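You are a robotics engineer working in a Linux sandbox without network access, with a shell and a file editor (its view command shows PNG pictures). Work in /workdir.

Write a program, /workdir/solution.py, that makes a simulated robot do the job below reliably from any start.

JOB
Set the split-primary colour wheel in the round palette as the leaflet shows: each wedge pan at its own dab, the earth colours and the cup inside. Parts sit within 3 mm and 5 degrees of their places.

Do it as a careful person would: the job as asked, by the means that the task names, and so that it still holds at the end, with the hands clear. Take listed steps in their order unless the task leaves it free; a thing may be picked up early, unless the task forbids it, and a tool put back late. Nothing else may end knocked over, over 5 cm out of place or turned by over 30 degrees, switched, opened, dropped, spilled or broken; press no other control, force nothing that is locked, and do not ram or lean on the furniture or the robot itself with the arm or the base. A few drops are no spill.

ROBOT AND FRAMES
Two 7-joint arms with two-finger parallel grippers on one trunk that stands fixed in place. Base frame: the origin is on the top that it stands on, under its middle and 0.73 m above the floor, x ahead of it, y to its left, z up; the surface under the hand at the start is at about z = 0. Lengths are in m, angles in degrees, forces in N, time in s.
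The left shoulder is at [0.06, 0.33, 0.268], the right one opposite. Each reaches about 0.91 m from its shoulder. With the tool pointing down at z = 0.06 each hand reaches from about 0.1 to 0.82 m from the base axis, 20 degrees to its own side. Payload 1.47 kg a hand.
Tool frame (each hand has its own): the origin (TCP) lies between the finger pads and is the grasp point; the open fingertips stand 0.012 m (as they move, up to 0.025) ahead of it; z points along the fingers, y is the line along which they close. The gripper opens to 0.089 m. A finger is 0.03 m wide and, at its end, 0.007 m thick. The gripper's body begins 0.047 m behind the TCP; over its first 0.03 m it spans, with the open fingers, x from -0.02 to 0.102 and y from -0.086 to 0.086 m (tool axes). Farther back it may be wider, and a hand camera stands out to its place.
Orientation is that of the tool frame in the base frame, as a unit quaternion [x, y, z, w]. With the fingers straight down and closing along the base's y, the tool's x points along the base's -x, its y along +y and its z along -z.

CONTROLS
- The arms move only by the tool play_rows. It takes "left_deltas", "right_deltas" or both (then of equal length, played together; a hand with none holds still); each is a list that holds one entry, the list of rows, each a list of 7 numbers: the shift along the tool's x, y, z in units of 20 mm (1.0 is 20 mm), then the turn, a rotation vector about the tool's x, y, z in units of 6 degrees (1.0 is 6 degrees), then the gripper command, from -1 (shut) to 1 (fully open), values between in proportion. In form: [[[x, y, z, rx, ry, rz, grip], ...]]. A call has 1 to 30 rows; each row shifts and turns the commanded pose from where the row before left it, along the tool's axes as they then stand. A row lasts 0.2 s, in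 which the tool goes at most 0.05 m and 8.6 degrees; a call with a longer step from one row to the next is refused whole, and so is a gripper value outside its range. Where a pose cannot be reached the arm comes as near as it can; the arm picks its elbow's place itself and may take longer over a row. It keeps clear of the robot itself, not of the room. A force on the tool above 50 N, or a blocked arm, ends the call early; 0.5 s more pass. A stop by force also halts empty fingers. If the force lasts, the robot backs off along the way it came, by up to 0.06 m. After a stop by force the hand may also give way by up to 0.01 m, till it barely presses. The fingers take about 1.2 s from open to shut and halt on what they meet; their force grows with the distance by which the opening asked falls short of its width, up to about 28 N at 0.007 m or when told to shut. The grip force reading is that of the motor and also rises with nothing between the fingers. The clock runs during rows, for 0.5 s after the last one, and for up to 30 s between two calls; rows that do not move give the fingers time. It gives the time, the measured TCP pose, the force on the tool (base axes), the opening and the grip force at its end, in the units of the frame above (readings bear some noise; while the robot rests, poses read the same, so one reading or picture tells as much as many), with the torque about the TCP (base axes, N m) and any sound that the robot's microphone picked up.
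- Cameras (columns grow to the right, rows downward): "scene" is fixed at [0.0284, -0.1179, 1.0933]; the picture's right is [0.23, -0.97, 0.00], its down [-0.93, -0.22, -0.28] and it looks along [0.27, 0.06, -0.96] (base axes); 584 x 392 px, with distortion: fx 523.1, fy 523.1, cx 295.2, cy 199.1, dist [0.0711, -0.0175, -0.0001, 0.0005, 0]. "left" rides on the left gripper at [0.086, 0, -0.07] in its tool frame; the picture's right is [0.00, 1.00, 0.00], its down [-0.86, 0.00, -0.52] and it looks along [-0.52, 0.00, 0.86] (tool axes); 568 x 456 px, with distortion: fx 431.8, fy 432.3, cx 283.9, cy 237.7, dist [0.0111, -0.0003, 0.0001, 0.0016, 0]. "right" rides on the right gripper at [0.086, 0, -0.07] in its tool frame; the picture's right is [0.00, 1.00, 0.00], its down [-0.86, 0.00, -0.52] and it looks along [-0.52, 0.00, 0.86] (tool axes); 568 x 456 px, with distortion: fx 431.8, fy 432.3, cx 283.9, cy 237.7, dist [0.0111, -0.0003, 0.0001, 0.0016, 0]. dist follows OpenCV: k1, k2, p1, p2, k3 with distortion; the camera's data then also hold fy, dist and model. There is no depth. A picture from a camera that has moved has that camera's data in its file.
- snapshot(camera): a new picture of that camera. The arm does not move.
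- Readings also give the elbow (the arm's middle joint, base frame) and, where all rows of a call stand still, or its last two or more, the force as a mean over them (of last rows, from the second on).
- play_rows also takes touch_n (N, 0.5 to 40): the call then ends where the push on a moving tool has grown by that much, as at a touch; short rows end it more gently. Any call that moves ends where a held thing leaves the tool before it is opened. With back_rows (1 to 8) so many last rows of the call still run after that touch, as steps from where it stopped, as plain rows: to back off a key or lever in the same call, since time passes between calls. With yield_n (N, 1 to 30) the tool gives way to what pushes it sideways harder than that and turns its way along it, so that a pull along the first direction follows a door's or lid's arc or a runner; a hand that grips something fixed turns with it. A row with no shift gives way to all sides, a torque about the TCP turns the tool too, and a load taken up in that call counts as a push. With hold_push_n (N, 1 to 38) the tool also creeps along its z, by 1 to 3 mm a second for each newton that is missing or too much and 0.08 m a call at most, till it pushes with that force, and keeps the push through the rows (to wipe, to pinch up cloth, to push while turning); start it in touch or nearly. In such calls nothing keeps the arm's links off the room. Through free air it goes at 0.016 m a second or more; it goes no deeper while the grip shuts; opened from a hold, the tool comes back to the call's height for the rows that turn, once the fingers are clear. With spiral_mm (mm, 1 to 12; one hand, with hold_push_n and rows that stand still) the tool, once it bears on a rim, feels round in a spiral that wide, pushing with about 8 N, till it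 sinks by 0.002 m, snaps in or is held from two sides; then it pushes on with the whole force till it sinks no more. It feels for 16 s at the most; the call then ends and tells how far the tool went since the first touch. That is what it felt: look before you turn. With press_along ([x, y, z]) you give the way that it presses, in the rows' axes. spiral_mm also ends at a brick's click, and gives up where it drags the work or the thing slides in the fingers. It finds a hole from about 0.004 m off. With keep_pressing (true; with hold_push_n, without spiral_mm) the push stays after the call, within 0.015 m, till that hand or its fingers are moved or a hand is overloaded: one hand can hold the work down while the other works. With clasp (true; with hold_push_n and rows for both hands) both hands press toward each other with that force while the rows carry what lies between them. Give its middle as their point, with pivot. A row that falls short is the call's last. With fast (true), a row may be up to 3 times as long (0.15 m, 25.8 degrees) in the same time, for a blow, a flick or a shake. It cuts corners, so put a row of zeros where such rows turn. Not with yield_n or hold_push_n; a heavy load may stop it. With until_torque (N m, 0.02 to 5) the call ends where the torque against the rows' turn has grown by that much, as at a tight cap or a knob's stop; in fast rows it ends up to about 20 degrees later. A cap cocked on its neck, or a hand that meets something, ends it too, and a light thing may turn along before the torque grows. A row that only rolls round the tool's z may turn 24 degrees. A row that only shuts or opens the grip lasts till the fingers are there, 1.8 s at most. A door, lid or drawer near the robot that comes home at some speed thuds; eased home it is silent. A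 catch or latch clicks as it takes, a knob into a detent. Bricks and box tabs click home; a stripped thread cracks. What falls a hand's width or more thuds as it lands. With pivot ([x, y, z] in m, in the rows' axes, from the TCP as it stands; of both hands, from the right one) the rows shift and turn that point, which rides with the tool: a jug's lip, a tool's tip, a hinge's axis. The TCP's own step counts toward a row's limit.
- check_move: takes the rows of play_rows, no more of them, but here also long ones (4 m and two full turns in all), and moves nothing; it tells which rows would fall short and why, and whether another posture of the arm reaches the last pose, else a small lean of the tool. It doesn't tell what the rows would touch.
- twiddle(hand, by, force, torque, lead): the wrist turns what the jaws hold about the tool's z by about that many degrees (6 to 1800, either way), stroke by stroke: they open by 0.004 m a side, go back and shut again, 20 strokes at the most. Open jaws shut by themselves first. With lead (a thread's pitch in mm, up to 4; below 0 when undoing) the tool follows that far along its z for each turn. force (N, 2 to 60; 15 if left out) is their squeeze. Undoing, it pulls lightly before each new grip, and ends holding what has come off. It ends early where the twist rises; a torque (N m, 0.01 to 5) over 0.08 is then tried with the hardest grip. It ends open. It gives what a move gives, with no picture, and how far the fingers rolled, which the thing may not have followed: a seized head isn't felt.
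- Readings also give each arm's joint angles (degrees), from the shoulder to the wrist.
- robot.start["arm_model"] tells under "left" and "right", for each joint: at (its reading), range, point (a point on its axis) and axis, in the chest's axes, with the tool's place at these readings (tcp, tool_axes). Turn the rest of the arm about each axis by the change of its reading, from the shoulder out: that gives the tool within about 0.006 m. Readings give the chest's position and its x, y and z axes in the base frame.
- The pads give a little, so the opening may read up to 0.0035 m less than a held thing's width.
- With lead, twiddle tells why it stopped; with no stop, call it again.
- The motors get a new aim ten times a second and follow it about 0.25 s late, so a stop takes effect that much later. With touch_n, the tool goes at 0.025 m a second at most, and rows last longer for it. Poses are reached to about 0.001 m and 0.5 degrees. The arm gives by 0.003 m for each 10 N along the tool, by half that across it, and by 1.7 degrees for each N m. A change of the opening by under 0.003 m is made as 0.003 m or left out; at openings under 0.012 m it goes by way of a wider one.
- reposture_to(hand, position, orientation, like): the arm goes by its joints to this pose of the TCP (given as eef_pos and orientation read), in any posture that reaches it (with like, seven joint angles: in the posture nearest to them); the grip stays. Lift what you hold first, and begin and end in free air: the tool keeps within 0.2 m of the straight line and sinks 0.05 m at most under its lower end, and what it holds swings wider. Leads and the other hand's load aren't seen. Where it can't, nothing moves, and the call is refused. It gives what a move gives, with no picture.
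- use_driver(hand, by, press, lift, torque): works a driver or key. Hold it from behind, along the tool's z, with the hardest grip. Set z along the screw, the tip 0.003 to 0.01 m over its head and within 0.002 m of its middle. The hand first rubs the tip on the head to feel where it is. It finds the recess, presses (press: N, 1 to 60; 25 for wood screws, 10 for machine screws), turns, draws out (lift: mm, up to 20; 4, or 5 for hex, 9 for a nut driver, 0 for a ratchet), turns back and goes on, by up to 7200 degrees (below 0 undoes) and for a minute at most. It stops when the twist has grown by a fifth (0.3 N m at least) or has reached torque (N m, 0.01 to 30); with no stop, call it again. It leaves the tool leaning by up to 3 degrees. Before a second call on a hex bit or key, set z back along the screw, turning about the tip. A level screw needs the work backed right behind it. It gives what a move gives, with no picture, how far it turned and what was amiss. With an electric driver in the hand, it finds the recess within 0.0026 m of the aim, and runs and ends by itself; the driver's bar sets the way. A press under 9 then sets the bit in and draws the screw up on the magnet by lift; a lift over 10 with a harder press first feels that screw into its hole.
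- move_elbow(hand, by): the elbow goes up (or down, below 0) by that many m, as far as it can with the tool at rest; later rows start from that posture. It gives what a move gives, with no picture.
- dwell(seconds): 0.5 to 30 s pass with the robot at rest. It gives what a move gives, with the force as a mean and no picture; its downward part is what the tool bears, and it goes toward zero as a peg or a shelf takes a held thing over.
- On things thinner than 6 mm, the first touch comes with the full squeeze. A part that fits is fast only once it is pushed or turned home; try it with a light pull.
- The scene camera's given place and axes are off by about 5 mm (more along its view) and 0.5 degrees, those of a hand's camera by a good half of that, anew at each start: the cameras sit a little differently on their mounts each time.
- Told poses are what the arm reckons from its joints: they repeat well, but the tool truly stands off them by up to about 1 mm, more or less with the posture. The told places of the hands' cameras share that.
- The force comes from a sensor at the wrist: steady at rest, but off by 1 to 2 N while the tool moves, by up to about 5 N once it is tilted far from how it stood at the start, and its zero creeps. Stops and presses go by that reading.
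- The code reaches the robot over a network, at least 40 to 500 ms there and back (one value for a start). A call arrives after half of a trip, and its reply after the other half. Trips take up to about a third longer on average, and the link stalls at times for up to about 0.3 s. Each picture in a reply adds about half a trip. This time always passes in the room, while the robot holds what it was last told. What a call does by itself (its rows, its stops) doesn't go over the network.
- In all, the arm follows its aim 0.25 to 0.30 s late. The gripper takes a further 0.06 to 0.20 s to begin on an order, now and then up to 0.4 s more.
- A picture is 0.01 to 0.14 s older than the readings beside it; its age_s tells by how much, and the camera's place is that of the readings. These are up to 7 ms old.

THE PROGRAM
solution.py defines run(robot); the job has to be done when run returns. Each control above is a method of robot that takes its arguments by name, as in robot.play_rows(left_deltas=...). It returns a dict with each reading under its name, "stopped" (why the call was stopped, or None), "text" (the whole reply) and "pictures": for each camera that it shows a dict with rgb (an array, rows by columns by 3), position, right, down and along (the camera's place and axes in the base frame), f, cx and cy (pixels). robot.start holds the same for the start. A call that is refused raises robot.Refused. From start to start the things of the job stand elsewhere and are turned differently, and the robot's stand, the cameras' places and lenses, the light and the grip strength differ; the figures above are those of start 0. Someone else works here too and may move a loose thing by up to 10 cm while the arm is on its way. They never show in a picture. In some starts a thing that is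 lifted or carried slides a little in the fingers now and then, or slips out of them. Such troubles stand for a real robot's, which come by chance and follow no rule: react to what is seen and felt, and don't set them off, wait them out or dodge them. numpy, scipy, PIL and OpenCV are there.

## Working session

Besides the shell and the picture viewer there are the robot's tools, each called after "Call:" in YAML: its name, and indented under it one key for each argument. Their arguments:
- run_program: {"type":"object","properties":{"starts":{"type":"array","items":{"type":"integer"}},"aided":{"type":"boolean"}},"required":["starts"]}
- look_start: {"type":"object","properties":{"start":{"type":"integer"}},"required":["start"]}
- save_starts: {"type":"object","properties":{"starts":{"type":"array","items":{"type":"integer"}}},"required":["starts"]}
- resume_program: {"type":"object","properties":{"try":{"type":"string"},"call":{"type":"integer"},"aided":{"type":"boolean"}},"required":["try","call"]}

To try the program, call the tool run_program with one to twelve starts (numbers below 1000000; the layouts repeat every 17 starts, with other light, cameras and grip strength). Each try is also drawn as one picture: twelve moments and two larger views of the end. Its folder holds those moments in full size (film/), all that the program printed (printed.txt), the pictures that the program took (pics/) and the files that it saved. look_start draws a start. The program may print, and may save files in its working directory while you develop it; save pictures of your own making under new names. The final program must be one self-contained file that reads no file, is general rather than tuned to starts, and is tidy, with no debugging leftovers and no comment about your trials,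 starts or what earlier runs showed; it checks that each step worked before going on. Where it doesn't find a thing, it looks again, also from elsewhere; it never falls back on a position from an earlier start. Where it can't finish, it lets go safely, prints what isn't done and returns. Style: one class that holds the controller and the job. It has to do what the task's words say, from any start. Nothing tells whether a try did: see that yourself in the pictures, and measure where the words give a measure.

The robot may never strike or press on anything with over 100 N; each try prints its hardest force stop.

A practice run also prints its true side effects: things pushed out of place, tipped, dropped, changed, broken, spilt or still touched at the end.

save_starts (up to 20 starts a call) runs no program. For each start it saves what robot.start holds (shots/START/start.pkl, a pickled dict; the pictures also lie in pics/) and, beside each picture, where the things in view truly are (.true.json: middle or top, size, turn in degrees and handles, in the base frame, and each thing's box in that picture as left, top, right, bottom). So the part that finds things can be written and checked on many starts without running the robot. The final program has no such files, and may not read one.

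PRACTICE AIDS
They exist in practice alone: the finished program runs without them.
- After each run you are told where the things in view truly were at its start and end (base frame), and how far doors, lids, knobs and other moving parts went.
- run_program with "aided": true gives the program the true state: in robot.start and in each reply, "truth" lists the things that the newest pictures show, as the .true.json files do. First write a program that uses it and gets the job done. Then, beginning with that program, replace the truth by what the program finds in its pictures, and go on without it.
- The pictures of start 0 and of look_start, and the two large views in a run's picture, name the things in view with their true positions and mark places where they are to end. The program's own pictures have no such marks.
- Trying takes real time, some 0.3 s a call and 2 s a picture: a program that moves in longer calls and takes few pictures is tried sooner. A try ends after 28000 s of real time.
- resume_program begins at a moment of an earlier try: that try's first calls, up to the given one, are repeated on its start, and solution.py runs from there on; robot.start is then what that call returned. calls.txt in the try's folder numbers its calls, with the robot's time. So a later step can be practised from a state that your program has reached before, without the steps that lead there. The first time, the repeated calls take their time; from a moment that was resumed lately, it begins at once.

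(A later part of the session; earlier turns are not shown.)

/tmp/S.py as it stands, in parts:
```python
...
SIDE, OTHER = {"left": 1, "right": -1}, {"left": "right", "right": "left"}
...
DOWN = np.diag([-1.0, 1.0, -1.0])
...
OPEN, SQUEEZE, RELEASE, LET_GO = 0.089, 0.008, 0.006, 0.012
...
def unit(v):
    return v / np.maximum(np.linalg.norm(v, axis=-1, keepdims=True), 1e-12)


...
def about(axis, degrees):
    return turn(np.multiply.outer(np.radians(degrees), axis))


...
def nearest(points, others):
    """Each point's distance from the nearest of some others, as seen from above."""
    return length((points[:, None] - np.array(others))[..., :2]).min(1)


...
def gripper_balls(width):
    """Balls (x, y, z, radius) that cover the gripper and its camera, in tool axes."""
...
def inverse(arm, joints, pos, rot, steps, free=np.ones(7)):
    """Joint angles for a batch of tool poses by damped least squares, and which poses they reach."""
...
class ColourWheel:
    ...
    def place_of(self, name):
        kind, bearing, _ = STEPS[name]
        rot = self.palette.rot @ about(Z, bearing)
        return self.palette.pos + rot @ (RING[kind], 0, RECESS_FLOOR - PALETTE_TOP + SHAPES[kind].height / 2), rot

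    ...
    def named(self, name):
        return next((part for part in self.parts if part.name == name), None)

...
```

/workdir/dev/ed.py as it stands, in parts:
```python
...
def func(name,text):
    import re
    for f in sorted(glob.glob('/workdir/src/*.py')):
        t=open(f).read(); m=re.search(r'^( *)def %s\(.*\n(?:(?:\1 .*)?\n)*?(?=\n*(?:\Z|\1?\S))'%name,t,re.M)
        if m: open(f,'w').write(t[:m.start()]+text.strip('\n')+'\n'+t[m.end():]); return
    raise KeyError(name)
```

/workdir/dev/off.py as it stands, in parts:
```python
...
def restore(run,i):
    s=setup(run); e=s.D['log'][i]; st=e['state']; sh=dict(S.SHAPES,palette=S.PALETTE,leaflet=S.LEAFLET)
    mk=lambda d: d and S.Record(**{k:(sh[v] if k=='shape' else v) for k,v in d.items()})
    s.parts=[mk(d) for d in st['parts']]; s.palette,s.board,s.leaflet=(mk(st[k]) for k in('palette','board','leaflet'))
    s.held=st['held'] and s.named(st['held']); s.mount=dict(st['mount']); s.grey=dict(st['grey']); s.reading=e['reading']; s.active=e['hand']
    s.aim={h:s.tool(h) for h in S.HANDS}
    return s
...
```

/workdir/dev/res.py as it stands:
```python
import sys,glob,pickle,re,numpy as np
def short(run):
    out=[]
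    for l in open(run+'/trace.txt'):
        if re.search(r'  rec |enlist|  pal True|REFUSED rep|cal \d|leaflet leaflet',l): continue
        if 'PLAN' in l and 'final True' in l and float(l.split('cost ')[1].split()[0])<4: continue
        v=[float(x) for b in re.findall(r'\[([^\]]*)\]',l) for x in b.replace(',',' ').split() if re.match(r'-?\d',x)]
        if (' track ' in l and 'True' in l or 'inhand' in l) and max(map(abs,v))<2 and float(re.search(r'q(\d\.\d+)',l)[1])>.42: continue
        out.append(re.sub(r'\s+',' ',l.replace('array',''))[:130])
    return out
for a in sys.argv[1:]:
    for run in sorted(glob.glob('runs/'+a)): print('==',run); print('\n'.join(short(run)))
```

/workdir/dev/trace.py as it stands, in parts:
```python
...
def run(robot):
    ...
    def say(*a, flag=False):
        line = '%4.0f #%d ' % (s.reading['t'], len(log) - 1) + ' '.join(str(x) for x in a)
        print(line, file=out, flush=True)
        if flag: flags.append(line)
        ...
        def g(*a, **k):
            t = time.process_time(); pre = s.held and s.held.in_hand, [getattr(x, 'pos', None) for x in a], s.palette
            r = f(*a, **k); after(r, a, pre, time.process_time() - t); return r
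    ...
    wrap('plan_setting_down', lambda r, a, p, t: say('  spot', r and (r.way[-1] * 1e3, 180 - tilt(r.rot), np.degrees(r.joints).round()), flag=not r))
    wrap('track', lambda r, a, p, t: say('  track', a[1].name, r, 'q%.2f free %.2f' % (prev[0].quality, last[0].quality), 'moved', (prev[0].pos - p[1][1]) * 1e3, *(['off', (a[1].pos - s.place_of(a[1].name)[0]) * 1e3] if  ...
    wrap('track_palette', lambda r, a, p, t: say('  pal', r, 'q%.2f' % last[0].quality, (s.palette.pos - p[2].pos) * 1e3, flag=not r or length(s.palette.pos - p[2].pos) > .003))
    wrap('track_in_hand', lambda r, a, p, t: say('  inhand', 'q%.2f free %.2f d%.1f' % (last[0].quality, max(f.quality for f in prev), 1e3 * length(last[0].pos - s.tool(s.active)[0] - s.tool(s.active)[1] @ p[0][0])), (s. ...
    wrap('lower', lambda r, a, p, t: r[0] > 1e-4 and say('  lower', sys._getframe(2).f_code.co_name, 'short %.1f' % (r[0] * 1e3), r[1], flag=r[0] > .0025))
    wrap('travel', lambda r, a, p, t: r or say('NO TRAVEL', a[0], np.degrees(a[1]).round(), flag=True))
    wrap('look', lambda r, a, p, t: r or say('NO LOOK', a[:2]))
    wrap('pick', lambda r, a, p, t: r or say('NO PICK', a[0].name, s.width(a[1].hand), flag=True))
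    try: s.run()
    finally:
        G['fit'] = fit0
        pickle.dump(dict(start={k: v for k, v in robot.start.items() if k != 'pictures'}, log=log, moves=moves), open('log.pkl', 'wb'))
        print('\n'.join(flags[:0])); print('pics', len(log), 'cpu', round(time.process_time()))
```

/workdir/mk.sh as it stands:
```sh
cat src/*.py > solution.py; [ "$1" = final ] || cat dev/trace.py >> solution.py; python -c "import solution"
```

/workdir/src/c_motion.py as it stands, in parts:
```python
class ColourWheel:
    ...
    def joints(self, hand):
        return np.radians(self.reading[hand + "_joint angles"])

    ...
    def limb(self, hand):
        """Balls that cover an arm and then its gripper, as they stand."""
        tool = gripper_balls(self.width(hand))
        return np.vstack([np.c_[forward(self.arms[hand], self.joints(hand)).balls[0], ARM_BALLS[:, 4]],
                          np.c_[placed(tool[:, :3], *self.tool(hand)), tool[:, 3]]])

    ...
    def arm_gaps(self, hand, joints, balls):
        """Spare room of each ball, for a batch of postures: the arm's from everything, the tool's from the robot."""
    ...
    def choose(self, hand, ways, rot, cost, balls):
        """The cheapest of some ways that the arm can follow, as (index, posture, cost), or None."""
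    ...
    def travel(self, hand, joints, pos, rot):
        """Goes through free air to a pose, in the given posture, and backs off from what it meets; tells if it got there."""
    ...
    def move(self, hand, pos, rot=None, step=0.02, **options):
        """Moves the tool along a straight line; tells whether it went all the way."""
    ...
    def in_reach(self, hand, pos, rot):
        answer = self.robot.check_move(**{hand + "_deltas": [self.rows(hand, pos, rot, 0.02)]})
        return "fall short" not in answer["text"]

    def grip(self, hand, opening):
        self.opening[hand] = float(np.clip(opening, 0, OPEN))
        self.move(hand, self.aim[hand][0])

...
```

```bash
cd /workdir; python dev/chk.py '021*'; python dev/res.py 021_start19 | grep -v "forget lemon\|inhand" | sed -n 8,32p | cut -c1-110; python dev/res.py 021_start32 021_start17 021_start35 021_start44 021_start64 021_start79 021_start91 | grep -v "spot \|set_down\|inhand q0.[34]. free 0.[345]. d0"
```

```text
runs/021_start17 False [ 0.34  -0.045] xy z yaw tilt [1.2 0.  0.  0. ] min gap 0.067
runs/021_start19 True [ 0.29  -0.145] xy z yaw tilt [530.6  20.  157.    0. ] min gap 0.018
runs/021_start32 False [0.34  0.055] xy z yaw tilt [1.5 0.  0.  0. ] min gap 0.064
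runs/021_start35 True [ 0.34  -0.095] xy z yaw tilt [1.2 0.  0.  0. ] min gap 0.048
runs/021_start44 True [ 0.29  -0.095] xy z yaw tilt [1.4 0.  0.  0. ] min gap 0.039
runs/021_start64 False [0.34  0.055] xy z yaw tilt [1.1 0.  0.  0. ] min gap 0.028
runs/021_start79 False [0.34  0.055] xy z yaw tilt [1.2 0.  0.  0. ] min gap 0.049
runs/021_start91 False [ 0.34  -0.195] xy z yaw tilt [1.4 0.  0.  0. ] min gap 0.031
 389 #47 PLAN indigo 91.7 left final False cost 13.4 w 0.030 open 0.046 tooltilt 32 up [0. 0. 1.] cpu 0.4 
 404 #47 NEAR reposture_to 241 left gap 0.018 [137.4, -53.1, -30.1, 176.6, -52.6, 79.6, -38.7] 
 412 #48 NEAR play_rows 248 left gap 0.019 [137.3, -52.6, -30.2, 176.3, -52.3, 79.4, -38.5] 
 414 #48 spot (([394.1, 136.5, 40.7]), 60.0, ([ 7., 27., 0., 115., 39., 88., -153.])) 
 428 #48 forget indigo set_down 
 599 #66 PLAN lemon yellow 0.0 right final False cost 11.9 w 0.031 open 0.047 tooltilt 15 up [0. 0. 1.] cpu 1.
 617 #67 spot (([ 284.7, -624.7, 31.5]), 15.0, ([-57., -11., 0., 154., 25., 31., 102.])) 
 646 #70 PLAN lemon yellow 0.0 right final False cost 11.8 w 0.031 open 0.047 tooltilt 15 up [0. 0. 1.] cpu 1.
 661 #71 spot (([ 405.5, -624.9, 31.6]), 15.0, ([-43., 3., 0., 140., 22., 28., 119.])) 
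 689 #74 PLAN lemon yellow 0.0 right final False cost 11.9 w 0.031 open 0.047 tooltilt 15 up [0. 0. 1.] cpu 1.
 704 #75 spot (([ 167.1, -650.8, 32.2]), 15.0, ([-72., -21., 0., 166., 9., 21., 160.])) 
 734 #78 PLAN lemon yellow 0.0 right final False cost 11.8 w 0.031 open 0.047 tooltilt 15 up [0. 0. 1.] cpu 1.
 750 #79 spot (([ 49.8, -657.8, 31.9]), 15.0, ([-90., -4., 0., 142., -3., 57., -8.])) 
 774 #82 PLAN lemon yellow 0.0 right final False cost 11.9 w 0.031 open 0.047 tooltilt 15 up [0. 0. 1.] cpu 1.
 790 #83 spot (([ 227.1, -741.1, 32.4]), 15.0, ([-68., -1., 0., 146., 6., 20., -14.])) 
 815 #86 PLAN lemon yellow 0.0 right final False cost 11.9 w 0.031 open 0.047 tooltilt 15 up [0. 0. 1.] cpu 1.
 830 #87 spot (([ 107.4, -741.5, 32. ]), 15.0, ([-84., -5., 0., 151., 17., 22., 141.])) 
 854 #90 PLAN lemon yellow 0.0 right final False cost 12.0 w 0.031 open 0.047 tooltilt 15 up [0. 0. 1.] cpu 1.
 871 #91 spot (([ 316.3, -502.1, 44.6]), 15.0, ([-34., -29., 0., 172., -4., 22., 10.])) 
 896 #94 PLAN lemon yellow 0.0 right final False cost 11.8 w 0.031 open 0.047 tooltilt 15 up [0. 0. 1.] cpu 1.
 911 #95 spot (([ 375.5, -413.3, 43.7]), 15.0, ([-15., -24., 0., 169., -4., 21., 9.])) 
 937 #98 PLAN lemon yellow 0.0 right final False cost 11.7 w 0.031 open 0.047 tooltilt 15 up [0. 0. 1.] cpu 1.
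 952 #99 spot (([ 316.7, -710.6, 31.8]), 15.0, ([-56., 2., 0., 143., -3., 20., 7.])) 
 976 #102 PLAN lemon yellow 0.0 right final False cost 12.0 w 0.031 open 0.047 tooltilt 15 up [0. 0. 1.] cpu 1
 992 #103 spot (([ 502.6, -567.8, 32.3]), 15.0, ([-29., 25., 0., 102., 3., 67., 9.])) 
== runs/021_start32
 231 #29 PLAN indigo 0.0 left final False cost 13.9 w 0.030 open 0.046 tooltilt 60 up [0. 0. 1.] cpu 1.7 
 385 #44 inhand q0.62 free 0.62 d1.6 [-2. -0.7 0.6] [-0. -0.4 -0. ] 0.031 
 497 #56 inhand q0.67 free 0.70 d1.2 [-2.3 -0.3 1.1] [ 0.1 -0.5 0. ] 0.031 
 563 #63 PLAN mixed green 0.0 left final False cost 11.8 w 0.031 open 0.047 tooltilt 15 up [0. 0. 1.] cpu 0.9 
== runs/021_start17
 169 #25 PLAN red sienna 89.2 right final False cost 19.0 w 0.020 open 0.029 tooltilt 60 up [0.6 0.3 0.7] cpu 2.2 
 407 #48 track permanent rose False q0.65 free 0.86 moved [-1.3 1.5 -0. ] 
 407 #48 forget permanent rose approach 
 407 #48 NO PICK permanent rose 0.0464 
 539 #64 track phthalo blue False q0.54 free 0.87 moved [-0.4 0.4 -0. ] 
 539 #64 forget phthalo blue approach 
 539 #64 NO PICK phthalo blue 0.0473 
 582 #69 lower seat short 4.6 [-0.6 -0.6 0.5] 
 666 #78 pal False q0.42 [0. 0. 0.] 
 714 #83 lower seat short 4.4 [-0.5 -0.1 0.3] 
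 723 #84 lower seat short 4.3 [-0.7 0.1 0.7] 
== runs/021_start35
 212 #29 inhand q0.34 free 0.44 d1.1 [-1. -0.6 -0.8] [-0.1 -2.5 -0. ] 0.0295 
 224 #30 PLAN red sienna 91.4 right final False cost 18.6 w 0.020 open 0.025 tooltilt 30 up [0.3 0.6 0.7] cpu 2.4 
 300 #36 inhand q0.53 free 0.56 d1.9 [ 0.8 -0.6 0.5] [-0. -2.2 -0. ] 0.0295 
 309 #36 lower seat short 2.1 [ 0. -0.1 0.5] 
 411 #46 PLAN sap green 91.6 right final False cost 12.3 w 0.030 open 0.046 tooltilt 32 up [0. 0. 1.] cpu 1.5 
 530 #56 PLAN permanent rose 17.5 right final True cost 4.1 w 0.031 open 0.047 tooltilt 18 up [0. 0. 1.] cpu 0.2 
 562 #58 inhand q0.67 free 0.72 d1.4 [-2.2 -0.3 0.8] [-0. -0.6 0.1] 0.0308 
 695 #70 inhand q0.33 free 0.67 d0.6 [-0.1 -0.2 1.4] [ 0. 0.4 -0. ] 0.0308 
 800 #79 inhand q0.26 free 0.66 d1.7 [-1.4 -0.4 5.2] [-0.1 -0.3 -0.2] 0.0308 
== runs/021_start44
 161 #20 PLAN red sienna 0.0 right final False cost 11.7 w 0.030 open 0.046 tooltilt 30 up [0. 0. 1.] cpu 8.9 
 262 #28 forget yellow ochre pick 
 262 #28 NO PICK yellow ochre 0.0455 
 370 #39 inhand q0.17 free 0.36 d0.4 [-1.1 -0.1 -1.1] [-0. -4.9 -0. ] 0.0295 
 378 #39 lower seat short 2.9 [-0.1 0.2 0.4] 
 390 #40 lower seat short 2.8 [-0.7 0.2 0.3] 
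 392 #40 lower seat short 2.8 [-0.1 0.1 0.4] 
 471 #48 PLAN permanent rose 17.4 right final False cost 12.8 w 0.031 open 0.047 tooltilt 28 up [0. 0. 1.] cpu 1.4 
 640 #64 PLAN phthalo blue 31.9 right final True cost 5.2 w 0.031 open 0.040 tooltilt 32 up [0. 0. 1.] cpu 0.2 
 674 #66 lower seat short 4.2 [-0.4 -0.7 0.9] 
 677 #66 lower seat short 3.1 [-0.5 -0.4 0.9] 
 688 #67 lower seat short 3.9 [-0.9 -0.3 0.7] 
 716 #70 inhand q0.26 free 0.51 d1.0 [-0.7 0.4 2.6] [ 0.1 0.8 -0. ] 0.0308 
 756 #74 PLAN mixed green 27.9 None cpu 0.8 
 756 #74 SHOVE mixed green ('right', ([142.4, 21.4, 29.5, 142.4, 81.4, 29.5]), 45.0) cpu 2.3 
 768 #75 track mixed green False q0.36 free 0.55 moved [0.3 1.5 0. ] 
 768 #75 forget mixed green approach 
 787 #78 PLAN mixed green 0.0 left final False cost 28.6 w 0.072 open 0.088 tooltilt 30 up [0. 0. 1.] cpu 0.6 
 870 #85 PLAN mixed orange 0.0 right final False cost 11.7 w 0.031 open 0.047 tooltilt 15 up [0. 0. 1.] cpu 1.0 
== runs/021_start64
 263 #29 forget yellow ochre pick 
 263 #29 NO PICK yellow ochre 0.0455 
 302 #34 inhand q0.40 free 0.42 d1.1 [-0.8 -0.7 -0.5] [-0.1 -1.5 -0. ] 0.03 
 342 #38 PLAN indigo 30.0 left final False cost 13.4 w 0.030 open 0.046 tooltilt 36 up [0. 0. 1.] cpu 4.4 
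 411 #44 inhand q0.09 free 0.49 d1.1 [ 0.5 -0.2 2.6] [ 0. -2.6 0. ] 0.029 
 420 #44 lower seat short 1.8 [-0.3 0.2 1.1] 
 424 #45 PLAN sap green 90.2 right final False cost 12.1 w 0.030 open 0.046 tooltilt 30 up [0. 0. 1.] cpu 1.0 
 494 #51 inhand q0.41 free 0.51 d1.1 [ 0.4 -0.2 -0.3] [ 0. -2.9 0. ] 0.03 
 536 #55 PLAN permanent rose 0.0 right final False cost 12.0 w 0.031 open 0.047 tooltilt 30 up [0. 0. 1.] cpu 1.4 
 637 #64 inhand q0.17 free 0.76 d0.3 [ 0.5 -0.5 3. ] [-0. -0.4 -0.1] 0.0307 
 671 #67 inhand q0.69 free 0.71 d1.9 [-2. -0.6 0.1] [-0. -0.4 -0. ] 0.0307 
 772 #76 inhand q0.52 free 0.52 d1.6 [-2.4 0.1 0.8] [ 0. -0.8 -0.2] 0.0307 
== runs/021_start79
 260 #32 lower seat short 1.8 [0. 0.1 0.8] 
 358 #41 lower seat short 1.8 [-0.1 -0.1 0.6] 
 394 #45 PLAN steel cup 91.4 right final False cost 16.5 w 0.036 open 0.045 tooltilt 15 up [-0.1 0.5 0.9] cpu 0.6 
 474 #53 track permanent rose True q0.83 free 0.83 moved [ 2.5 -0.5 -0. ] 
 691 #73 PLAN mixed green 87.0 None cpu 0.4 
 691 #73 SHOVE mixed green ('left', ([179.8, 359.5, 47.3, 179.8, 299.5, 47.3]), 30.0) cpu 7.3 
 706 #74 track mixed green False q0.23 free 0.27 moved [ 1.2 3.8 -0. ] 
 706 #74 forget mixed green approach 
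 748 #82 PLAN mixed green 90.1 left final False cost 18.0 w 0.020 open 0.036 tooltilt 60 up [-0.3 0.6 0.7] cpu 0.4 
== runs/021_start91
 296 #37 PLAN sap green 92.0 right final False cost 12.7 w 0.030 open 0.046 tooltilt 17 up [0. 0.3 1. ] cpu 1.5 
 399 #46 lower seat short 3.0 [-0.6 1. 0.3] 
 402 #46 lower seat short 2.5 [-0.5 0.4 0.5] 
 405 #47 inhand q0.47 free 0.74 d0.9 [-1.2 -0.1 0. ] [-0.1 -4.3 -0. ] 0.0356 
 651 #72 PLAN mixed orange 0.0 right final False cost 11.7 w 0.031 open 0.047 tooltilt 15 up [0. 0. 1.] cpu 1.7 
 720 #78 lower seat short 4.9 [-0.9 0.1 1. ] 
```

```bash
cd /workdir; python - <<'E'
from dev.off import *
s=restore('021_start19',48); p=s.named('lemon yellow'); print(np.degrees(s.joints('right')))
pos0,rot0=s.place_of(p.name)
for hand in S.HANDS:
  for f in S.about(S.Z,[90,270])@S.DOWN:
    rot=rot0@f; balls=S.gripper_balls(.037); s.parked={'left':s.limb('left')+(0,1,0,0)}
    for dz in (.077,.025):
      pos=pos0+dz*S.Z
      q,ok=S.inverse(s.arms[hand],np.radians([[73,24,0,105,0,50,23]] if hand=='left' else [[38,-30,0,170,0,40,0]]),pos[None],rot[None],40,1.*(np.arange(7)!=2)); g=s.arm_gaps(hand,q,balls)[0]
      print(hand,ok,np.degrees(q).round(),g.min(),g.argmin(),len(balls),np.nonzero(g<0)[0],g[g<0])
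print(s.limb('right')[:11])
E
```

```text
[-50.4 -13.4  -1.7 119.1  -0.5  74.4  38. ]
left [ True] [[  74.   25.    0.  105.   -0.   50. -156.]] -0.01859066487941264 81 51 [27 79 81] [-0.016 -0.018 -0.019]
left [ True] [[  74.   30.    0.  107.   -0.   44. -156.]] -0.019439227731221788 26 51 [26 27 81] [-0.019 -0.016 -0.006]
left [ True] [[ 74.  25.   0. 105.  -0.  50.  24.]] -0.018590664879412418 81 51 [27 56 81] [-0.016 -0.018 -0.019]
left [ True] [[ 74.  30.   0. 107.  -0.  44.  24.]] -0.019463105291988143 26 51 [26 27 81] [-0.019 -0.016 -0.006]
right [ True] [[ 38. -52.   0. 178.   0.  54. -92.]] 0.033318270992528376 183 51 [] []
right [False] [[ 38. -39.   0. 179.  -0.  37. -92.]] 0.02609626318967661 31 51 [] []
right [ True] [[ 38. -52.   0. 178.   0.  54.  88.]] 0.03335692775067259 183 51 [] []
right [False] [[ 38. -39.   0. 179.  -0.  37.  88.]] 0.02609598928782455 31 51 [] []
[[ 0.06  -0.33   0.048  0.055]
 [ 0.06  -0.33   0.098  0.055]
 [ 0.06  -0.33   0.148  0.055]
 [ 0.06  -0.33   0.198  0.055]
 [ 0.06  -0.33   0.268  0.06 ]
 [ 0.118 -0.282  0.268  0.06 ]
 [ 0.08  -0.291  0.341  0.06 ]
 [ 0.039 -0.305  0.404  0.055]
 [ 0.035 -0.3    0.475  0.055]
 [ 0.048 -0.318  0.565  0.055]
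 [-0.007 -0.361  0.565  0.055]]
```

```bash
cd /workdir; ls runs/021_start19/film | head -20; python - <<'E'
import cv2,glob,numpy as np
ims=[cv2.resize(cv2.imread(sorted(glob.glob('runs/%s/film/*.png'%r))[k]),(480,360),interpolation=cv2.INTER_AREA) for r,k in (('021_start19',6),('021_start91',6))]
cv2.imwrite('v/a.png',np.hstack(ims))
E
```

```text
00_0s.png
01_40s.png
02_102s.png
03_159s.png
04_231s.png
05_325s.png
06_498s.png
07_688s.png
08_853s.png
09_999s.png
10_1231s.png
11_1388s.png
```

View /workdir/v/a.png

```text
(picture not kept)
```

```bash
cd /workdir; cat > /tmp/e.py <<'E'
from dev.ed import *
func("park", '''
    def park(self, hand):
        """Takes the hand up over its own end of the bench, so far round that the shoulder leaves the palette free."""
        ahead, heights, yaws = (grid.ravel() for grid in np.meshgrid(
            [0.25, -0.05, -0.2, -0.35], [0.3, 0.25], [90, 60, 120], indexing="ij"))
        base = self.arms[hand].point[0] * (1, 1, 0)
        pos, rot = base + np.outer(ahead, X) + np.outer(heights, Z), about(Z, -SIDE[hand] * yaws) @ DOWN
        cost = 0.4 * np.arange(len(pos))
        if self.board:
            pos[:, 1] = self.board.pos[1] + SIDE[hand] * 0.51
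            shoulder = base + SIDE[hand] * 0.075 * unit(np.cross(pos - base, Z))
            cost += 400 * np.maximum(0, 0.245 - nearest(shoulder, [self.palette.pos]))
        best = self.choose(hand, pos[:, None], rot, cost, gripper_balls(OPEN))
        if best:
            self.travel(hand, best[1], pos[best[0]], rot[best[0]])
        self.parked[hand] = self.limb(hand)
''')
E
python /tmp/e.py; sh mk.sh; python dev/res.py 021_start17 | sed -n '/#48/,$p'; grep -n -B3 -A12 "#64 .*track phthalo" runs/021_start17/trace.txt | cut -c1-150
```

```text
 407 #48 track permanent rose False q0.65 free 0.86 moved [-1.3 1.5 -0. ] 
 407 #48 forget permanent rose approach 
 407 #48 NO PICK permanent rose 0.0464 
 539 #64 track phthalo blue False q0.54 free 0.87 moved [-0.4 0.4 -0. ] 
 539 #64 forget phthalo blue approach 
 539 #64 NO PICK phthalo blue 0.0473 
 582 #69 lower seat short 4.6 [-0.6 -0.6 0.5] 
 666 #78 pal False q0.42 [0. 0. 0.] 
 714 #83 lower seat short 4.4 [-0.5 -0.1 0.3] 
 723 #84 lower seat short 4.3 [-0.7 0.1 0.7] 
108- 522 #62   pal True q0.68 [ 0.   1.1 -0. ]
109- 531 #63   track gamboge True q0.64 free 0.65 moved [ 0.3 -0.6 -0. ] off [ 0.3 -0.6 -0. ]
110- 531 #63 PLAN phthalo blue 27.4 right final True cost 3.4 w 0.031 open 0.047 tooltilt 27 up [0. 0. 1.] cpu 0.2
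111: 539 #64   track phthalo blue False q0.54 free 0.87 moved [-0.4  0.4 -0. ]
112- 539 #64 forget phthalo blue approach
113- 539 #64 NO PICK phthalo blue 0.0473
114- 557 #67   rec [ 446. -499.] wedge [ 415.8 -489.7   15.9] t28.4 q0.79 s243 c[ 13. 101. 141.]
115- 557 #67   enlist phthalo blue 16
116- 557 #67 PLAN phthalo blue 28.4 right final True cost 3.7 w 0.031 open 0.047 tooltilt 28 up [0. 0. 1.] cpu 0.2
117- 562 #68   track phthalo blue True q0.87 free 0.87 moved [ 0.   0.6 -0. ]
118- 576 #69   inhand q0.56 free 0.61 d1.0 [-0.4  0.4  1.1] [ 0.  -1.7  0. ] 0.0307
119- 576 #69   pal True q0.76 [ 0.1 -0.5 -0. ]
120- 582 #69   lower seat short 4.6 [-0.6 -0.6  0.5]
121- 590 #70   track phthalo blue True q0.65 free 0.65 moved [0.4 0.2 0. ] off [0.4 0.2 0. ]
122- 590 #70 PLAN ultramarine 0.0 left final True cost 2.3 w 0.031 open 0.047 tooltilt 0 up [0. 0. 1.] cpu 0.2
123- 597 #71   track ultramarine True q0.87 free 0.87 moved [-0.1  1.1 -0. ]
```

```bash
cd /workdir; python - <<'E'
t = open('dev/trace.py').read()
t = t.replace("    try: s.run()\n", '''    import os
    start = int(os.getcwd().split('start')[-1]); dice = np.random.default_rng(start); travel0 = s.travel; drops = []
    def travel1(hand, *a):
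        r = travel0(hand, *a)
        if r and s.held and sys._getframe(1).f_code.co_name == 'seat' and dice.random() < .22 and len(drops) < 4:
            pos = s.aim[hand][0]; d = dice.normal(size=3) * (1, 1, 0) * dice.choice([.004, .015, .035])
            if s.in_reach(hand, pos + d, s.aim[hand][1]):
                s.move(hand, pos + d); w = s.opening[hand]; s.grip(hand, .05); s.grip(hand, w); drops.append(1); say('INJECT', s.held.name, d * 1e3)
        return r
    if 1000 <= start < 2000: s.travel = travel1
    try: s.run()
''')
open('dev/trace.py', 'w').write(t)
E
sh mk.sh; python -c "print([(k,k%17) for k in (36,1006,1012,1007,1018,1008)])"
```

```text
[(36, 2), (1006, 3), (1012, 9), (1007, 4), (1018, 15), (1008, 5)]
```

Call:
run_program:
  starts: [36,1006,1012,1007,1018]
  aided: true

```text
start 36: the program ran to its end; ended at 1764 s after 861 calls; force stops 0; side effects: none; picture: runs/022_start36/film.png
truly, at the start (base frame, m): scarlet wedge pan middle [0.318, 0.22, 0.022], turned 86.0 degrees; mixed orange wedge pan middle [0.229, -0.351, 0.022], turned 53.0 degrees; gamboge wedge pan middle [0.371, 0.023, 0.022], turned 27.0 degrees; lemon yellow wedge pan middle [0.303, -0.456, 0.022], turned -152.0 degrees; mixed green wedge pan middle [0.214, 0.029, 0.022], turned -176.0 degrees; phthalo blue wedge pan middle [0.417, -0.497, 0.022], turned -17.0 degrees; ultramarine wedge pan middle [0.258, 0.145, 0.022], turned -82.0 degrees; mixed violet wedge pan middle [0.384, -0.331, 0.022], turned 173.0 degrees; permanent rose wedge pan middle [0.151, -0.543, 0.022], turned -20.0 degrees; yellow ochre round pan middle [0.29, 0.055, 0.022], turned -90.0 degrees; red sienna round pan middle [0.204, -0.472, 0.022], turned 174.0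 degrees; raw umber round pan middle [0.452, 0.198, 0.015], turned 90.0 degrees; sap green round pan middle [0.253, -0.554, 0.022], turned -93.0 degrees; indigo round pan middle [0.124, 0.144, 0.015], turned 87.0 degrees; cool grey round pan middle [0.29, -0.345, 0.022], turned -90.0 degrees; steel dipper cup middle [0.395, -0.388, 0.032], turned 23.0 degrees
truly, at the end (base frame, m): scarlet wedge pan middle [0.379, -0.177, 0.03], turned -110.0 degrees; mixed orange wedge pan middle [0.229, -0.351, 0.022], turned 53.0 degrees; gamboge wedge pan middle [0.371, 0.023, 0.022], turned 27.0 degrees; lemon yellow wedge pan middle [0.078, -0.536, 0.01], turned -160.0 degrees; mixed green wedge pan middle [0.214, 0.029, 0.022], turned -176.0 degrees; phthalo blue wedge pan middle [0.417, -0.497, 0.022], turned -17.0 degrees; ultramarine wedge pan middle [0.258, 0.145, 0.022], turned -82.0 degrees; mixed violet wedge pan middle [0.384, -0.331, 0.022], turned 173.0 degrees; permanent rose wedge pan middle [0.379, -0.113, 0.03], turned -70.0 degrees; yellow ochre round pan middle [0.332, -0.169, 0.03], turned -104.0 degrees; red sienna round pan middle [0.291, -0.194, 0.03], turned -149.0 degrees; raw umber round pan middle [0.248, -0.17, 0.03], turned 57.0 degrees; indigo round pan middle [0.289, -0.096, 0.03], turned 155.0 degrees; cool grey round pan middle [0.332, -0.12, 0.03], turned -15.0 degrees; steel dipper cup middle [0.29, -0.145, 0.04], turned 37.0 degrees
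Stopped: the lemon yellow would not go into its place
Not done: lemon yellow, gamboge, phthalo blue, ultramarine, mixed violet, mixed green, mixed orange

pics 147 cpu 116

start 1006: the program ran to its end; ended at 954 s after 524 calls; force stops 0; side effects: none; picture: runs/022_start1006/film.png
truly, at the start (base frame, m): scarlet wedge pan middle [0.391, 0.337, 0.022], turned 165.0 degrees; mixed orange wedge pan middle [0.251, -0.21, 0.022], turned 170.0 degrees; gamboge wedge pan middle [0.432, 0.155, 0.022], turned 169.0 degrees; lemon yellow wedge pan middle [0.351, -0.365, 0.022], turned 113.0 degrees; mixed green wedge pan middle [0.221, 0.14, 0.022], turned 91.0 degrees; phthalo blue wedge pan middle [0.478, -0.43, 0.022], turned -57.0 degrees; ultramarine wedge pan middle [0.371, 0.238, 0.022], turned 61.0 degrees; mixed violet wedge pan middle [0.447, -0.242, 0.022], turned -118.0 degrees; permanent rose wedge pan middle [0.242, -0.455, 0.022], turned -155.0 degrees; yellow ochre round pan middle [0.34, 0.167, 0.022], turned 105.0 degrees; red sienna round pan middle [0.281, -0.318, 0.022], turned 115.0 degrees; raw umber round pan middle [0.433, 0.259, 0.022], turned -93.0 degrees; sap green round pan middle [0.35, -0.445, 0.022], turned -146.0 degrees; indigo round pan middle [0.16, 0.267, 0.01], turned -32.0 degrees; cool grey round pan middle [0.335, -0.203, 0.022], turned 89.0 degrees; steel dipper cup middle [0.432, -0.333, 0.032], turned -90.0 degrees
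truly, at the end (base frame, m): scarlet wedge pan middle [0.429, -0.077, 0.03], turned -110.0 degrees; mixed orange wedge pan middle [0.388, -0.126, 0.03], turned -150.0 degrees; gamboge wedge pan middle [0.324, -0.138, 0.03], turned 170.0 degrees; lemon yellow wedge pan middle [0.268, -0.106, 0.03], turned 130.0 degrees; mixed green wedge pan middle [0.246, -0.045, 0.03], turned 90.0 degrees; phthalo blue wedge pan middle [0.268, 0.015, 0.03], turned 50.0 degrees; ultramarine wedge pan middle [0.323, 0.048, 0.03], turned 10.0 degrees; mixed violet wedge pan middle [0.387, 0.037, 0.03], turned -30.0 degrees; permanent rose wedge pan middle [0.429, -0.013, 0.03], turned -70.0 degrees; yellow ochre round pan middle [0.383, -0.069, 0.03], turned 59.0 degrees; red sienna round pan middle [0.34, -0.093, 0.03], turned 114.0 degrees; raw umber round pan middle [0.298, -0.069, 0.03], turned 177.0 degrees; sap green round pan middle [0.298, -0.021, 0.03], turned -12.0 degrees; indigo round pan middle [0.34, 0.003, 0.03], turned -85.0 degrees; cool grey round pan middle [0.382, -0.021, 0.03], turned 134.0 degrees; steel dipper cup middle [0.34, -0.045, 0.04], turned 0.0 degrees
The colour wheel is set.

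pics 91 cpu 64

start 1012: the program ran to its end; ended at 828 s after 485 calls; force stops 0; side effects: none; picture: runs/022_start1012/film.png
truly, at the start (base frame, m): scarlet wedge pan middle [0.34, 0.331, 0.022], turned 173.0 degrees; mixed orange wedge pan middle [0.276, -0.226, 0.022], turned -51.0 degrees; gamboge wedge pan middle [0.432, 0.155, 0.022], turned 169.0 degrees; lemon yellow wedge pan middle [0.34, -0.333, 0.022], turned 178.0 degrees; mixed green wedge pan middle [0.22, 0.184, 0.022], turned 93.0 degrees; phthalo blue wedge pan middle [0.411, -0.47, 0.022], turned 149.0 degrees; ultramarine wedge pan middle [0.34, 0.243, 0.022], turned -3.0 degrees; mixed violet wedge pan middle [0.432, -0.245, 0.022], turned 0.0 degrees; permanent rose wedge pan middle [0.313, -0.47, 0.022], turned -80.0 degrees; yellow ochre round pan middle [0.339, 0.174, 0.022], turned -45.0 degrees; red sienna round pan middle [0.217, -0.313, 0.022], turned -125.0 degrees; raw umber round pan middle [0.416, 0.21, 0.022], turned 19.0 degrees; sap green round pan middle [0.354, -0.392, 0.022], turned -27.0 degrees; indigo round pan middle [0.179, 0.271, 0.01], turned 179.0 degrees; cool grey round pan middle [0.34, -0.245, 0.022], turned -90.0 degrees; steel dipper cup middle [0.47, -0.341, 0.032], turned -72.0 degrees
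truly, at the end (base frame, m): scarlet wedge pan middle [0.429, -0.077, 0.03], turned -110.0 degrees; mixed orange wedge pan middle [0.388, -0.126, 0.03], turned -150.0 degrees; gamboge wedge pan middle [0.324, -0.138, 0.03], turned 170.0 degrees; lemon yellow wedge pan middle [0.267, -0.105, 0.03], turned 130.0 degrees; mixed green wedge pan middle [0.245, -0.046, 0.03], turned 90.0 degrees; phthalo blue wedge pan middle [0.267, 0.016, 0.03], turned 50.0 degrees; ultramarine wedge pan middle [0.323, 0.049, 0.03], turned 10.0 degrees; mixed violet wedge pan middle [0.387, 0.037, 0.03], turned -30.0 degrees; permanent rose wedge pan middle [0.429, -0.012, 0.03], turned -70.0 degrees; yellow ochre round pan middle [0.382, -0.069, 0.03], turned -103.0 degrees; red sienna round pan middle [0.34, -0.093, 0.03], turned 38.0 degrees; raw umber round pan middle [0.298, -0.069, 0.03], turned 18.0 degrees; sap green round pan middle [0.298, -0.021, 0.03], turned 95.0 degrees; indigo round pan middle [0.34, 0.003, 0.03], turned -45.0 degrees; cool grey round pan middle [0.382, -0.021, 0.03], turned -44.0 degrees; steel dipper cup middle [0.34, -0.045, 0.04], turned -12.0 degrees
The colour wheel is set.

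pics 77 cpu 65

start 1007: the program ran to its end; ended at 966 s after 485 calls; force stops 0; side effects: none; picture: runs/022_start1007/film.png
truly, at the start (base frame, m): scarlet wedge pan middle [0.364, 0.348, 0.022], turned -42.0 degrees; mixed orange wedge pan middle [0.248, -0.245, 0.022], turned 8.0 degrees; gamboge wedge pan middle [0.465, 0.135, 0.022], turned -71.0 degrees; lemon yellow wedge pan middle [0.352, -0.315, 0.022], turned 0.0 degrees; mixed green wedge pan middle [0.258, 0.141, 0.022], turned -56.0 degrees; phthalo blue wedge pan middle [0.453, -0.461, 0.022], turned -143.0 degrees; ultramarine wedge pan middle [0.327, 0.219, 0.022], turned -12.0 degrees; mixed violet wedge pan middle [0.432, -0.245, 0.022], turned 0.0 degrees; permanent rose wedge pan middle [0.258, -0.46, 0.022], turned -148.0 degrees; yellow ochre round pan middle [0.377, 0.131, 0.022], turned 162.0 degrees; red sienna round pan middle [0.26, -0.317, 0.022], turned 163.0 degrees; raw umber round pan middle [0.476, 0.287, 0.022], turned 92.0 degrees; sap green round pan middle [0.314, -0.379, 0.022], turned 4.0 degrees; indigo round pan middle [0.186, 0.239, 0.015], turned 51.0 degrees; cool grey round pan middle [0.34, -0.245, 0.022], turned -90.0 degrees; steel dipper cup middle [0.462, -0.326, 0.032], turned -25.0 degrees
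truly, at the end (base frame, m): scarlet wedge pan middle [0.364, 0.348, 0.022], turned -42.0 degrees; mixed orange wedge pan middle [0.248, -0.245, 0.022], turned 8.0 degrees; gamboge wedge pan middle [0.465, 0.135, 0.022], turned -71.0 degrees; lemon yellow wedge pan middle [0.352, -0.315, 0.022], turned 0.0 degrees; mixed green wedge pan middle [0.258, 0.141, 0.022], turned -56.0 degrees; phthalo blue wedge pan middle [0.453, -0.461, 0.022], turned -143.0 degrees; ultramarine wedge pan middle [0.327, 0.219, 0.022], turned -12.0 degrees; mixed violet wedge pan middle [0.432, -0.245, 0.022], turned 0.0 degrees; permanent rose wedge pan middle [0.258, -0.46, 0.022], turned -148.0 degrees; yellow ochre round pan middle [0.344, -0.043, 0.034], turned -107.0 degrees; red sienna round pan middle [0.34, -0.094, 0.03], turned 147.0 degrees; raw umber round pan middle [0.298, -0.07, 0.03], turned 92.0 degrees; sap green round pan middle [0.314, -0.379, 0.022], turned 4.0 degrees; indigo round pan middle [0.186, 0.239, 0.015], turned 51.0 degrees; cool grey round pan middle [0.34, -0.245, 0.022], turned -90.0 degrees; steel dipper cup middle [0.462, -0.326, 0.032], turned -25.0 degrees
Stopped: the yellow ochre would not go into its place
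Not done: yellow ochre, cool grey, indigo, sap green, steel cup, permanent rose, scarlet, lemon yellow, gamboge, phthalo blue, ultramarine, mixed violet, mixed green, mixed orange

pics 143 cpu 208

start 1018: the program ran to its end; ended at 737 s after 519 calls; force stops 0; side effects: none; picture: runs/022_start1018/film.png
truly, at the start (base frame, m): scarlet wedge pan middle [0.374, 0.433, 0.022], turned 31.0 degrees; mixed orange wedge pan middle [0.263, -0.125, 0.022], turned -151.0 degrees; gamboge wedge pan middle [0.432, 0.255, 0.022], turned 169.0 degrees; lemon yellow wedge pan middle [0.368, -0.209, 0.022], turned 92.0 degrees; mixed green wedge pan middle [0.221, 0.23, 0.022], turned -43.0 degrees; phthalo blue wedge pan middle [0.404, -0.322, 0.022], turned 150.0 degrees; ultramarine wedge pan middle [0.374, 0.331, 0.022], turned 88.0 degrees; mixed violet wedge pan middle [0.432, -0.145, 0.022], turned 0.0 degrees; permanent rose wedge pan middle [0.201, -0.253, 0.022], turned 8.0 degrees; yellow ochre round pan middle [0.357, 0.224, 0.022], turned -31.0 degrees; red sienna round pan middle [0.266, -0.199, 0.022], turned -173.0 degrees; raw umber round pan middle [0.462, 0.327, 0.022], turned 7.0 degrees; sap green round pan middle [0.315, -0.342, 0.022], turned -87.0 degrees; indigo round pan middle [0.184, 0.37, 0.01], turned 63.0 degrees; cool grey round pan middle [0.36, -0.116, 0.022], turned 176.0 degrees; steel dipper cup middle [0.471, -0.205, 0.032], turned -57.0 degrees
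truly, at the end (base frame, m): scarlet wedge pan middle [0.429, 0.022, 0.03], turned -110.0 degrees; mixed orange wedge pan middle [0.387, -0.026, 0.03], turned -150.0 degrees; gamboge wedge pan middle [0.324, -0.038, 0.03], turned 170.0 degrees; lemon yellow wedge pan middle [0.267, -0.005, 0.03], turned 130.0 degrees; mixed green wedge pan middle [0.245, 0.056, 0.03], turned 90.0 degrees; phthalo blue wedge pan middle [0.268, 0.116, 0.03], turned 50.0 degrees; ultramarine wedge pan middle [0.323, 0.148, 0.03], turned 10.0 degrees; mixed violet wedge pan middle [0.387, 0.137, 0.03], turned -30.0 degrees; permanent rose wedge pan middle [0.428, 0.087, 0.03], turned -70.0 degrees; yellow ochre round pan middle [0.382, 0.03, 0.03], turned -77.0 degrees; red sienna round pan middle [0.34, 0.006, 0.03], turned -130.0 degrees; raw umber round pan middle [0.298, 0.031, 0.03], turned -24.0 degrees; sap green round pan middle [0.298, 0.079, 0.03], turned -82.0 degrees; indigo round pan middle [0.34, 0.104, 0.03], turned 42.0 degrees; cool grey round pan middle [0.382, 0.079, 0.03], turned -142.0 degrees; steel dipper cup middle [0.34, 0.056, 0.04], turned 5.0 degrees
The colour wheel is set.

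pics 89 cpu 60
```

```bash
cd /workdir; python dev/res.py 022_start36 | grep -v "forget lemon\|inhand" | sed -n 9,22p | cut -c1-110; grep -c "NO TRAVEL" runs/022_start36/trace.txt; for r in 1006 1012 1018; do grep -A7 INJECT runs/022_start$r/trace.txt | grep "INJECT\|rec .*q\|PLAN" | cut -c1-130; done;  grep -A24 INJECT runs/022_start1007/trace.txt | cut -c1-130
```

```text
 465 #44 NEAR reposture_to 227 left gap -0.031 [96.5, -43.1, -18.2, 168.3, -27.7, 77.7, -69.1] 
 465 #44 LEANT ['the left forearm leant on something, up to 56 N'] 
 465 #44 STOP reposture_to 227 stopped (left hand): the arm was blocked (forearm on something outside); the co
 467 #44 LEANT ['the left forearm leant on something, up to 5 N'] 
 469 #44 NO TRAVEL left [ 7. 27. 0. 115. 39. 88. -153.] 
 469 #44 spot (([490.9, 229.9, 29.2]), 60.0, ([ -7., 7., 0., 147., 96., 53., -149.])) 
 485 #44 forget indigo set_down 
 630 #57 track permanent rose False q0.85 free 0.86 moved [-3.3 0.9 -0. ] 
 630 #57 forget permanent rose approach 
 630 #57 NO PICK permanent rose 0.0468 
 727 #66 PLAN lemon yellow 0.0 right final False cost 11.9 w 0.031 open 0.047 tooltilt 0 up [0. 0. 1.] cpu 1.6
 750 #67 spot (([ 289.6, -625. , 28.1]), 0.0, ([-52., -6., 0., 147., 0., 39., -72.])) 
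 782 #70 PLAN lemon yellow 0.0 right final False cost 11.8 w 0.031 open 0.047 tooltilt 15 up [0. 0. 1.] cpu 1.
 801 #71 spot (([ 405.9, -626.3, 31.6]), 15.0, ([-45., 5., 0., 136., 24., 35., 96.])) 
1
 639 #59 INJECT ultramarine [ 41.7 -25.1   0. ]
 878 #81 INJECT mixed orange [-6.2 20.1 -0. ]
 895 #84   rec [ 340. -133.] wedge [ 382.2 -118.6   42.8] t21.7 q0.68 s141 c[140.  87.  17.]
 407 #39 INJECT permanent rose [ 29.6 -14.9   0. ]
 428 #42   rec [ 280. -105.] wedge [305.5 -83.   48.5] t173.4 q0.32 s10 cNone
 428 #42   rec [280.  15.] wedge [282.8   9.3  28.7] t175.0 q0.36 s18 cNone
 673 #61 INJECT mixed violet [-3.3  4.3 -0. ]
 543 #63 INJECT ultramarine [ 1.5 -5.6 -0. ]
 558 #66   rec [277. 115.] wedge [322.3 145.   36. ] t15.1 q0.73 s189 c[ 24.  28. 147.]
 558 #66 PLAN ultramarine 15.1 left final True cost 3.8 w 0.031 open 0.047 tooltilt 15 up [0. 0. 1.] cpu 0.1
 579 #67 INJECT ultramarine [-1.2  2.7  0. ]
 595 #70   rec [277. 115.] wedge [321.9 148.4  29.6] t0.8 q0.78 s225 c[ 27.  30. 147.]
 595 #70 PLAN mixed violet 0.0 right final True cost 2.0 w 0.031 open 0.047 tooltilt 0 up [0. 0. 1.] cpu 0.2
 138 #18 INJECT raw umber [-19.1   1.9   0. ]
 138 #18 forget raw umber still_held
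 153 #21   pal True q0.85 [-0.5 -0.1  0. ]
 153 #21   rec [254. -45.] pan [277.6 -67.6  37. ] t0.0 q0.66 s99 c[74. 52. 31.]
 153 #21   enlist raw umber 16
 153 #21 PLAN raw umber 0.0 left final True cost 1.8 w 0.030 open 0.046 tooltilt 0 up [0. 0. 1.] cpu 0.8
 160 #22   track raw umber True q0.62 free 0.60 moved [ 0.2 -0.   0. ]
 170 #23   inhand q0.43 free 0.50 d0.1 [0. 0. 0.] [0. 0. 0.] 0.0294
 170 #23   pal True q0.80 [ 0.1 -0.   0. ]
 180 #24   track raw umber True q0.57 free 0.56 moved [ 0.3 -0.2  0. ] off [ 0.3 -0.2  0. ]
 180 #24 PLAN red sienna 0.0 left final True cost 3.0 w 0.030 open 0.046 tooltilt 0 up [0. 0. 1.] cpu 1.6
 187 #25   track red sienna True q0.84 free 0.84 moved [-0.4 -0.2 -0. ]
 198 #26   inhand q0.37 free 0.44 d0.6 [0. 0. 0.] [0. 0. 0.] 0.0294
 198 #26   pal True q0.79 [ 0. -0.  0.]
 208 #27   track red sienna True q0.59 free 0.59 moved [ 0.7 -0.6  0. ] off [ 0.7 -0.6  0. ]
 208 #27 PLAN yellow ochre 0.0 left final True cost 1.7 w 0.030 open 0.046 tooltilt 0 up [0. 0. 1.] cpu 0.9
 213 #28   track yellow ochre True q0.81 free 0.81 moved [ 0.1  0.  -0. ]
 228 #28 INJECT yellow ochre [-29.6 -10.5  -0. ]
 228 #28 forget yellow ochre still_held
 245 #31   pal True q0.87 [-0.2 -0.2 -0. ]
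 245 #31   rec [254. -47.] None
 245 #31   rec [ 278. -107.] None
 245 #31   rec [278.  15.] None
 245 #31   rec [ 338. -131.] None
 245 #31   rec [338. -47.] pan [343.  -43.2  32.8] t158.5 q0.58 s39 cNone
 267 #34   rec [343. -43.] pan [343.4 -43.5  33.7] t159.7 q0.46 s23 cNone
 267 #34   enlist yellow ochre 16
 267 #34 PLAN yellow ochre 159.7 None cpu 0.0
 267 #34 SHOVE yellow ochre None cpu 0.0
 267 #34 forget yellow ochre handle
 284 #37   pal True q0.87 [ 0.2  0.1 -0. ]
 284 #37   rec [254. -45.] None
 284 #37   rec [ 278. -107.] None
 284 #37   rec [278.  15.] wedge [270.8  13.5  29.2] t176.4 q0.31 s16 cNone
 284 #37   rec [ 340. -131.] None
 284 #37   rec [340. -45.] pan [343.4 -43.4  33.6] t161.8 q0.65 s45 cNone
 306 #40   rec [343. -43.] pan [343.4 -43.   33.8] t157.6 q0.52 s30 cNone
 306 #40   enlist yellow ochre 16
 306 #40 PLAN yellow ochre 157.6 None cpu 0.0
 306 #40 SHOVE yellow ochre None cpu 0.0
 306 #40 forget yellow ochre handle
 321 #43   pal True q0.87 [ 0.1 -0.2 -0. ]
```

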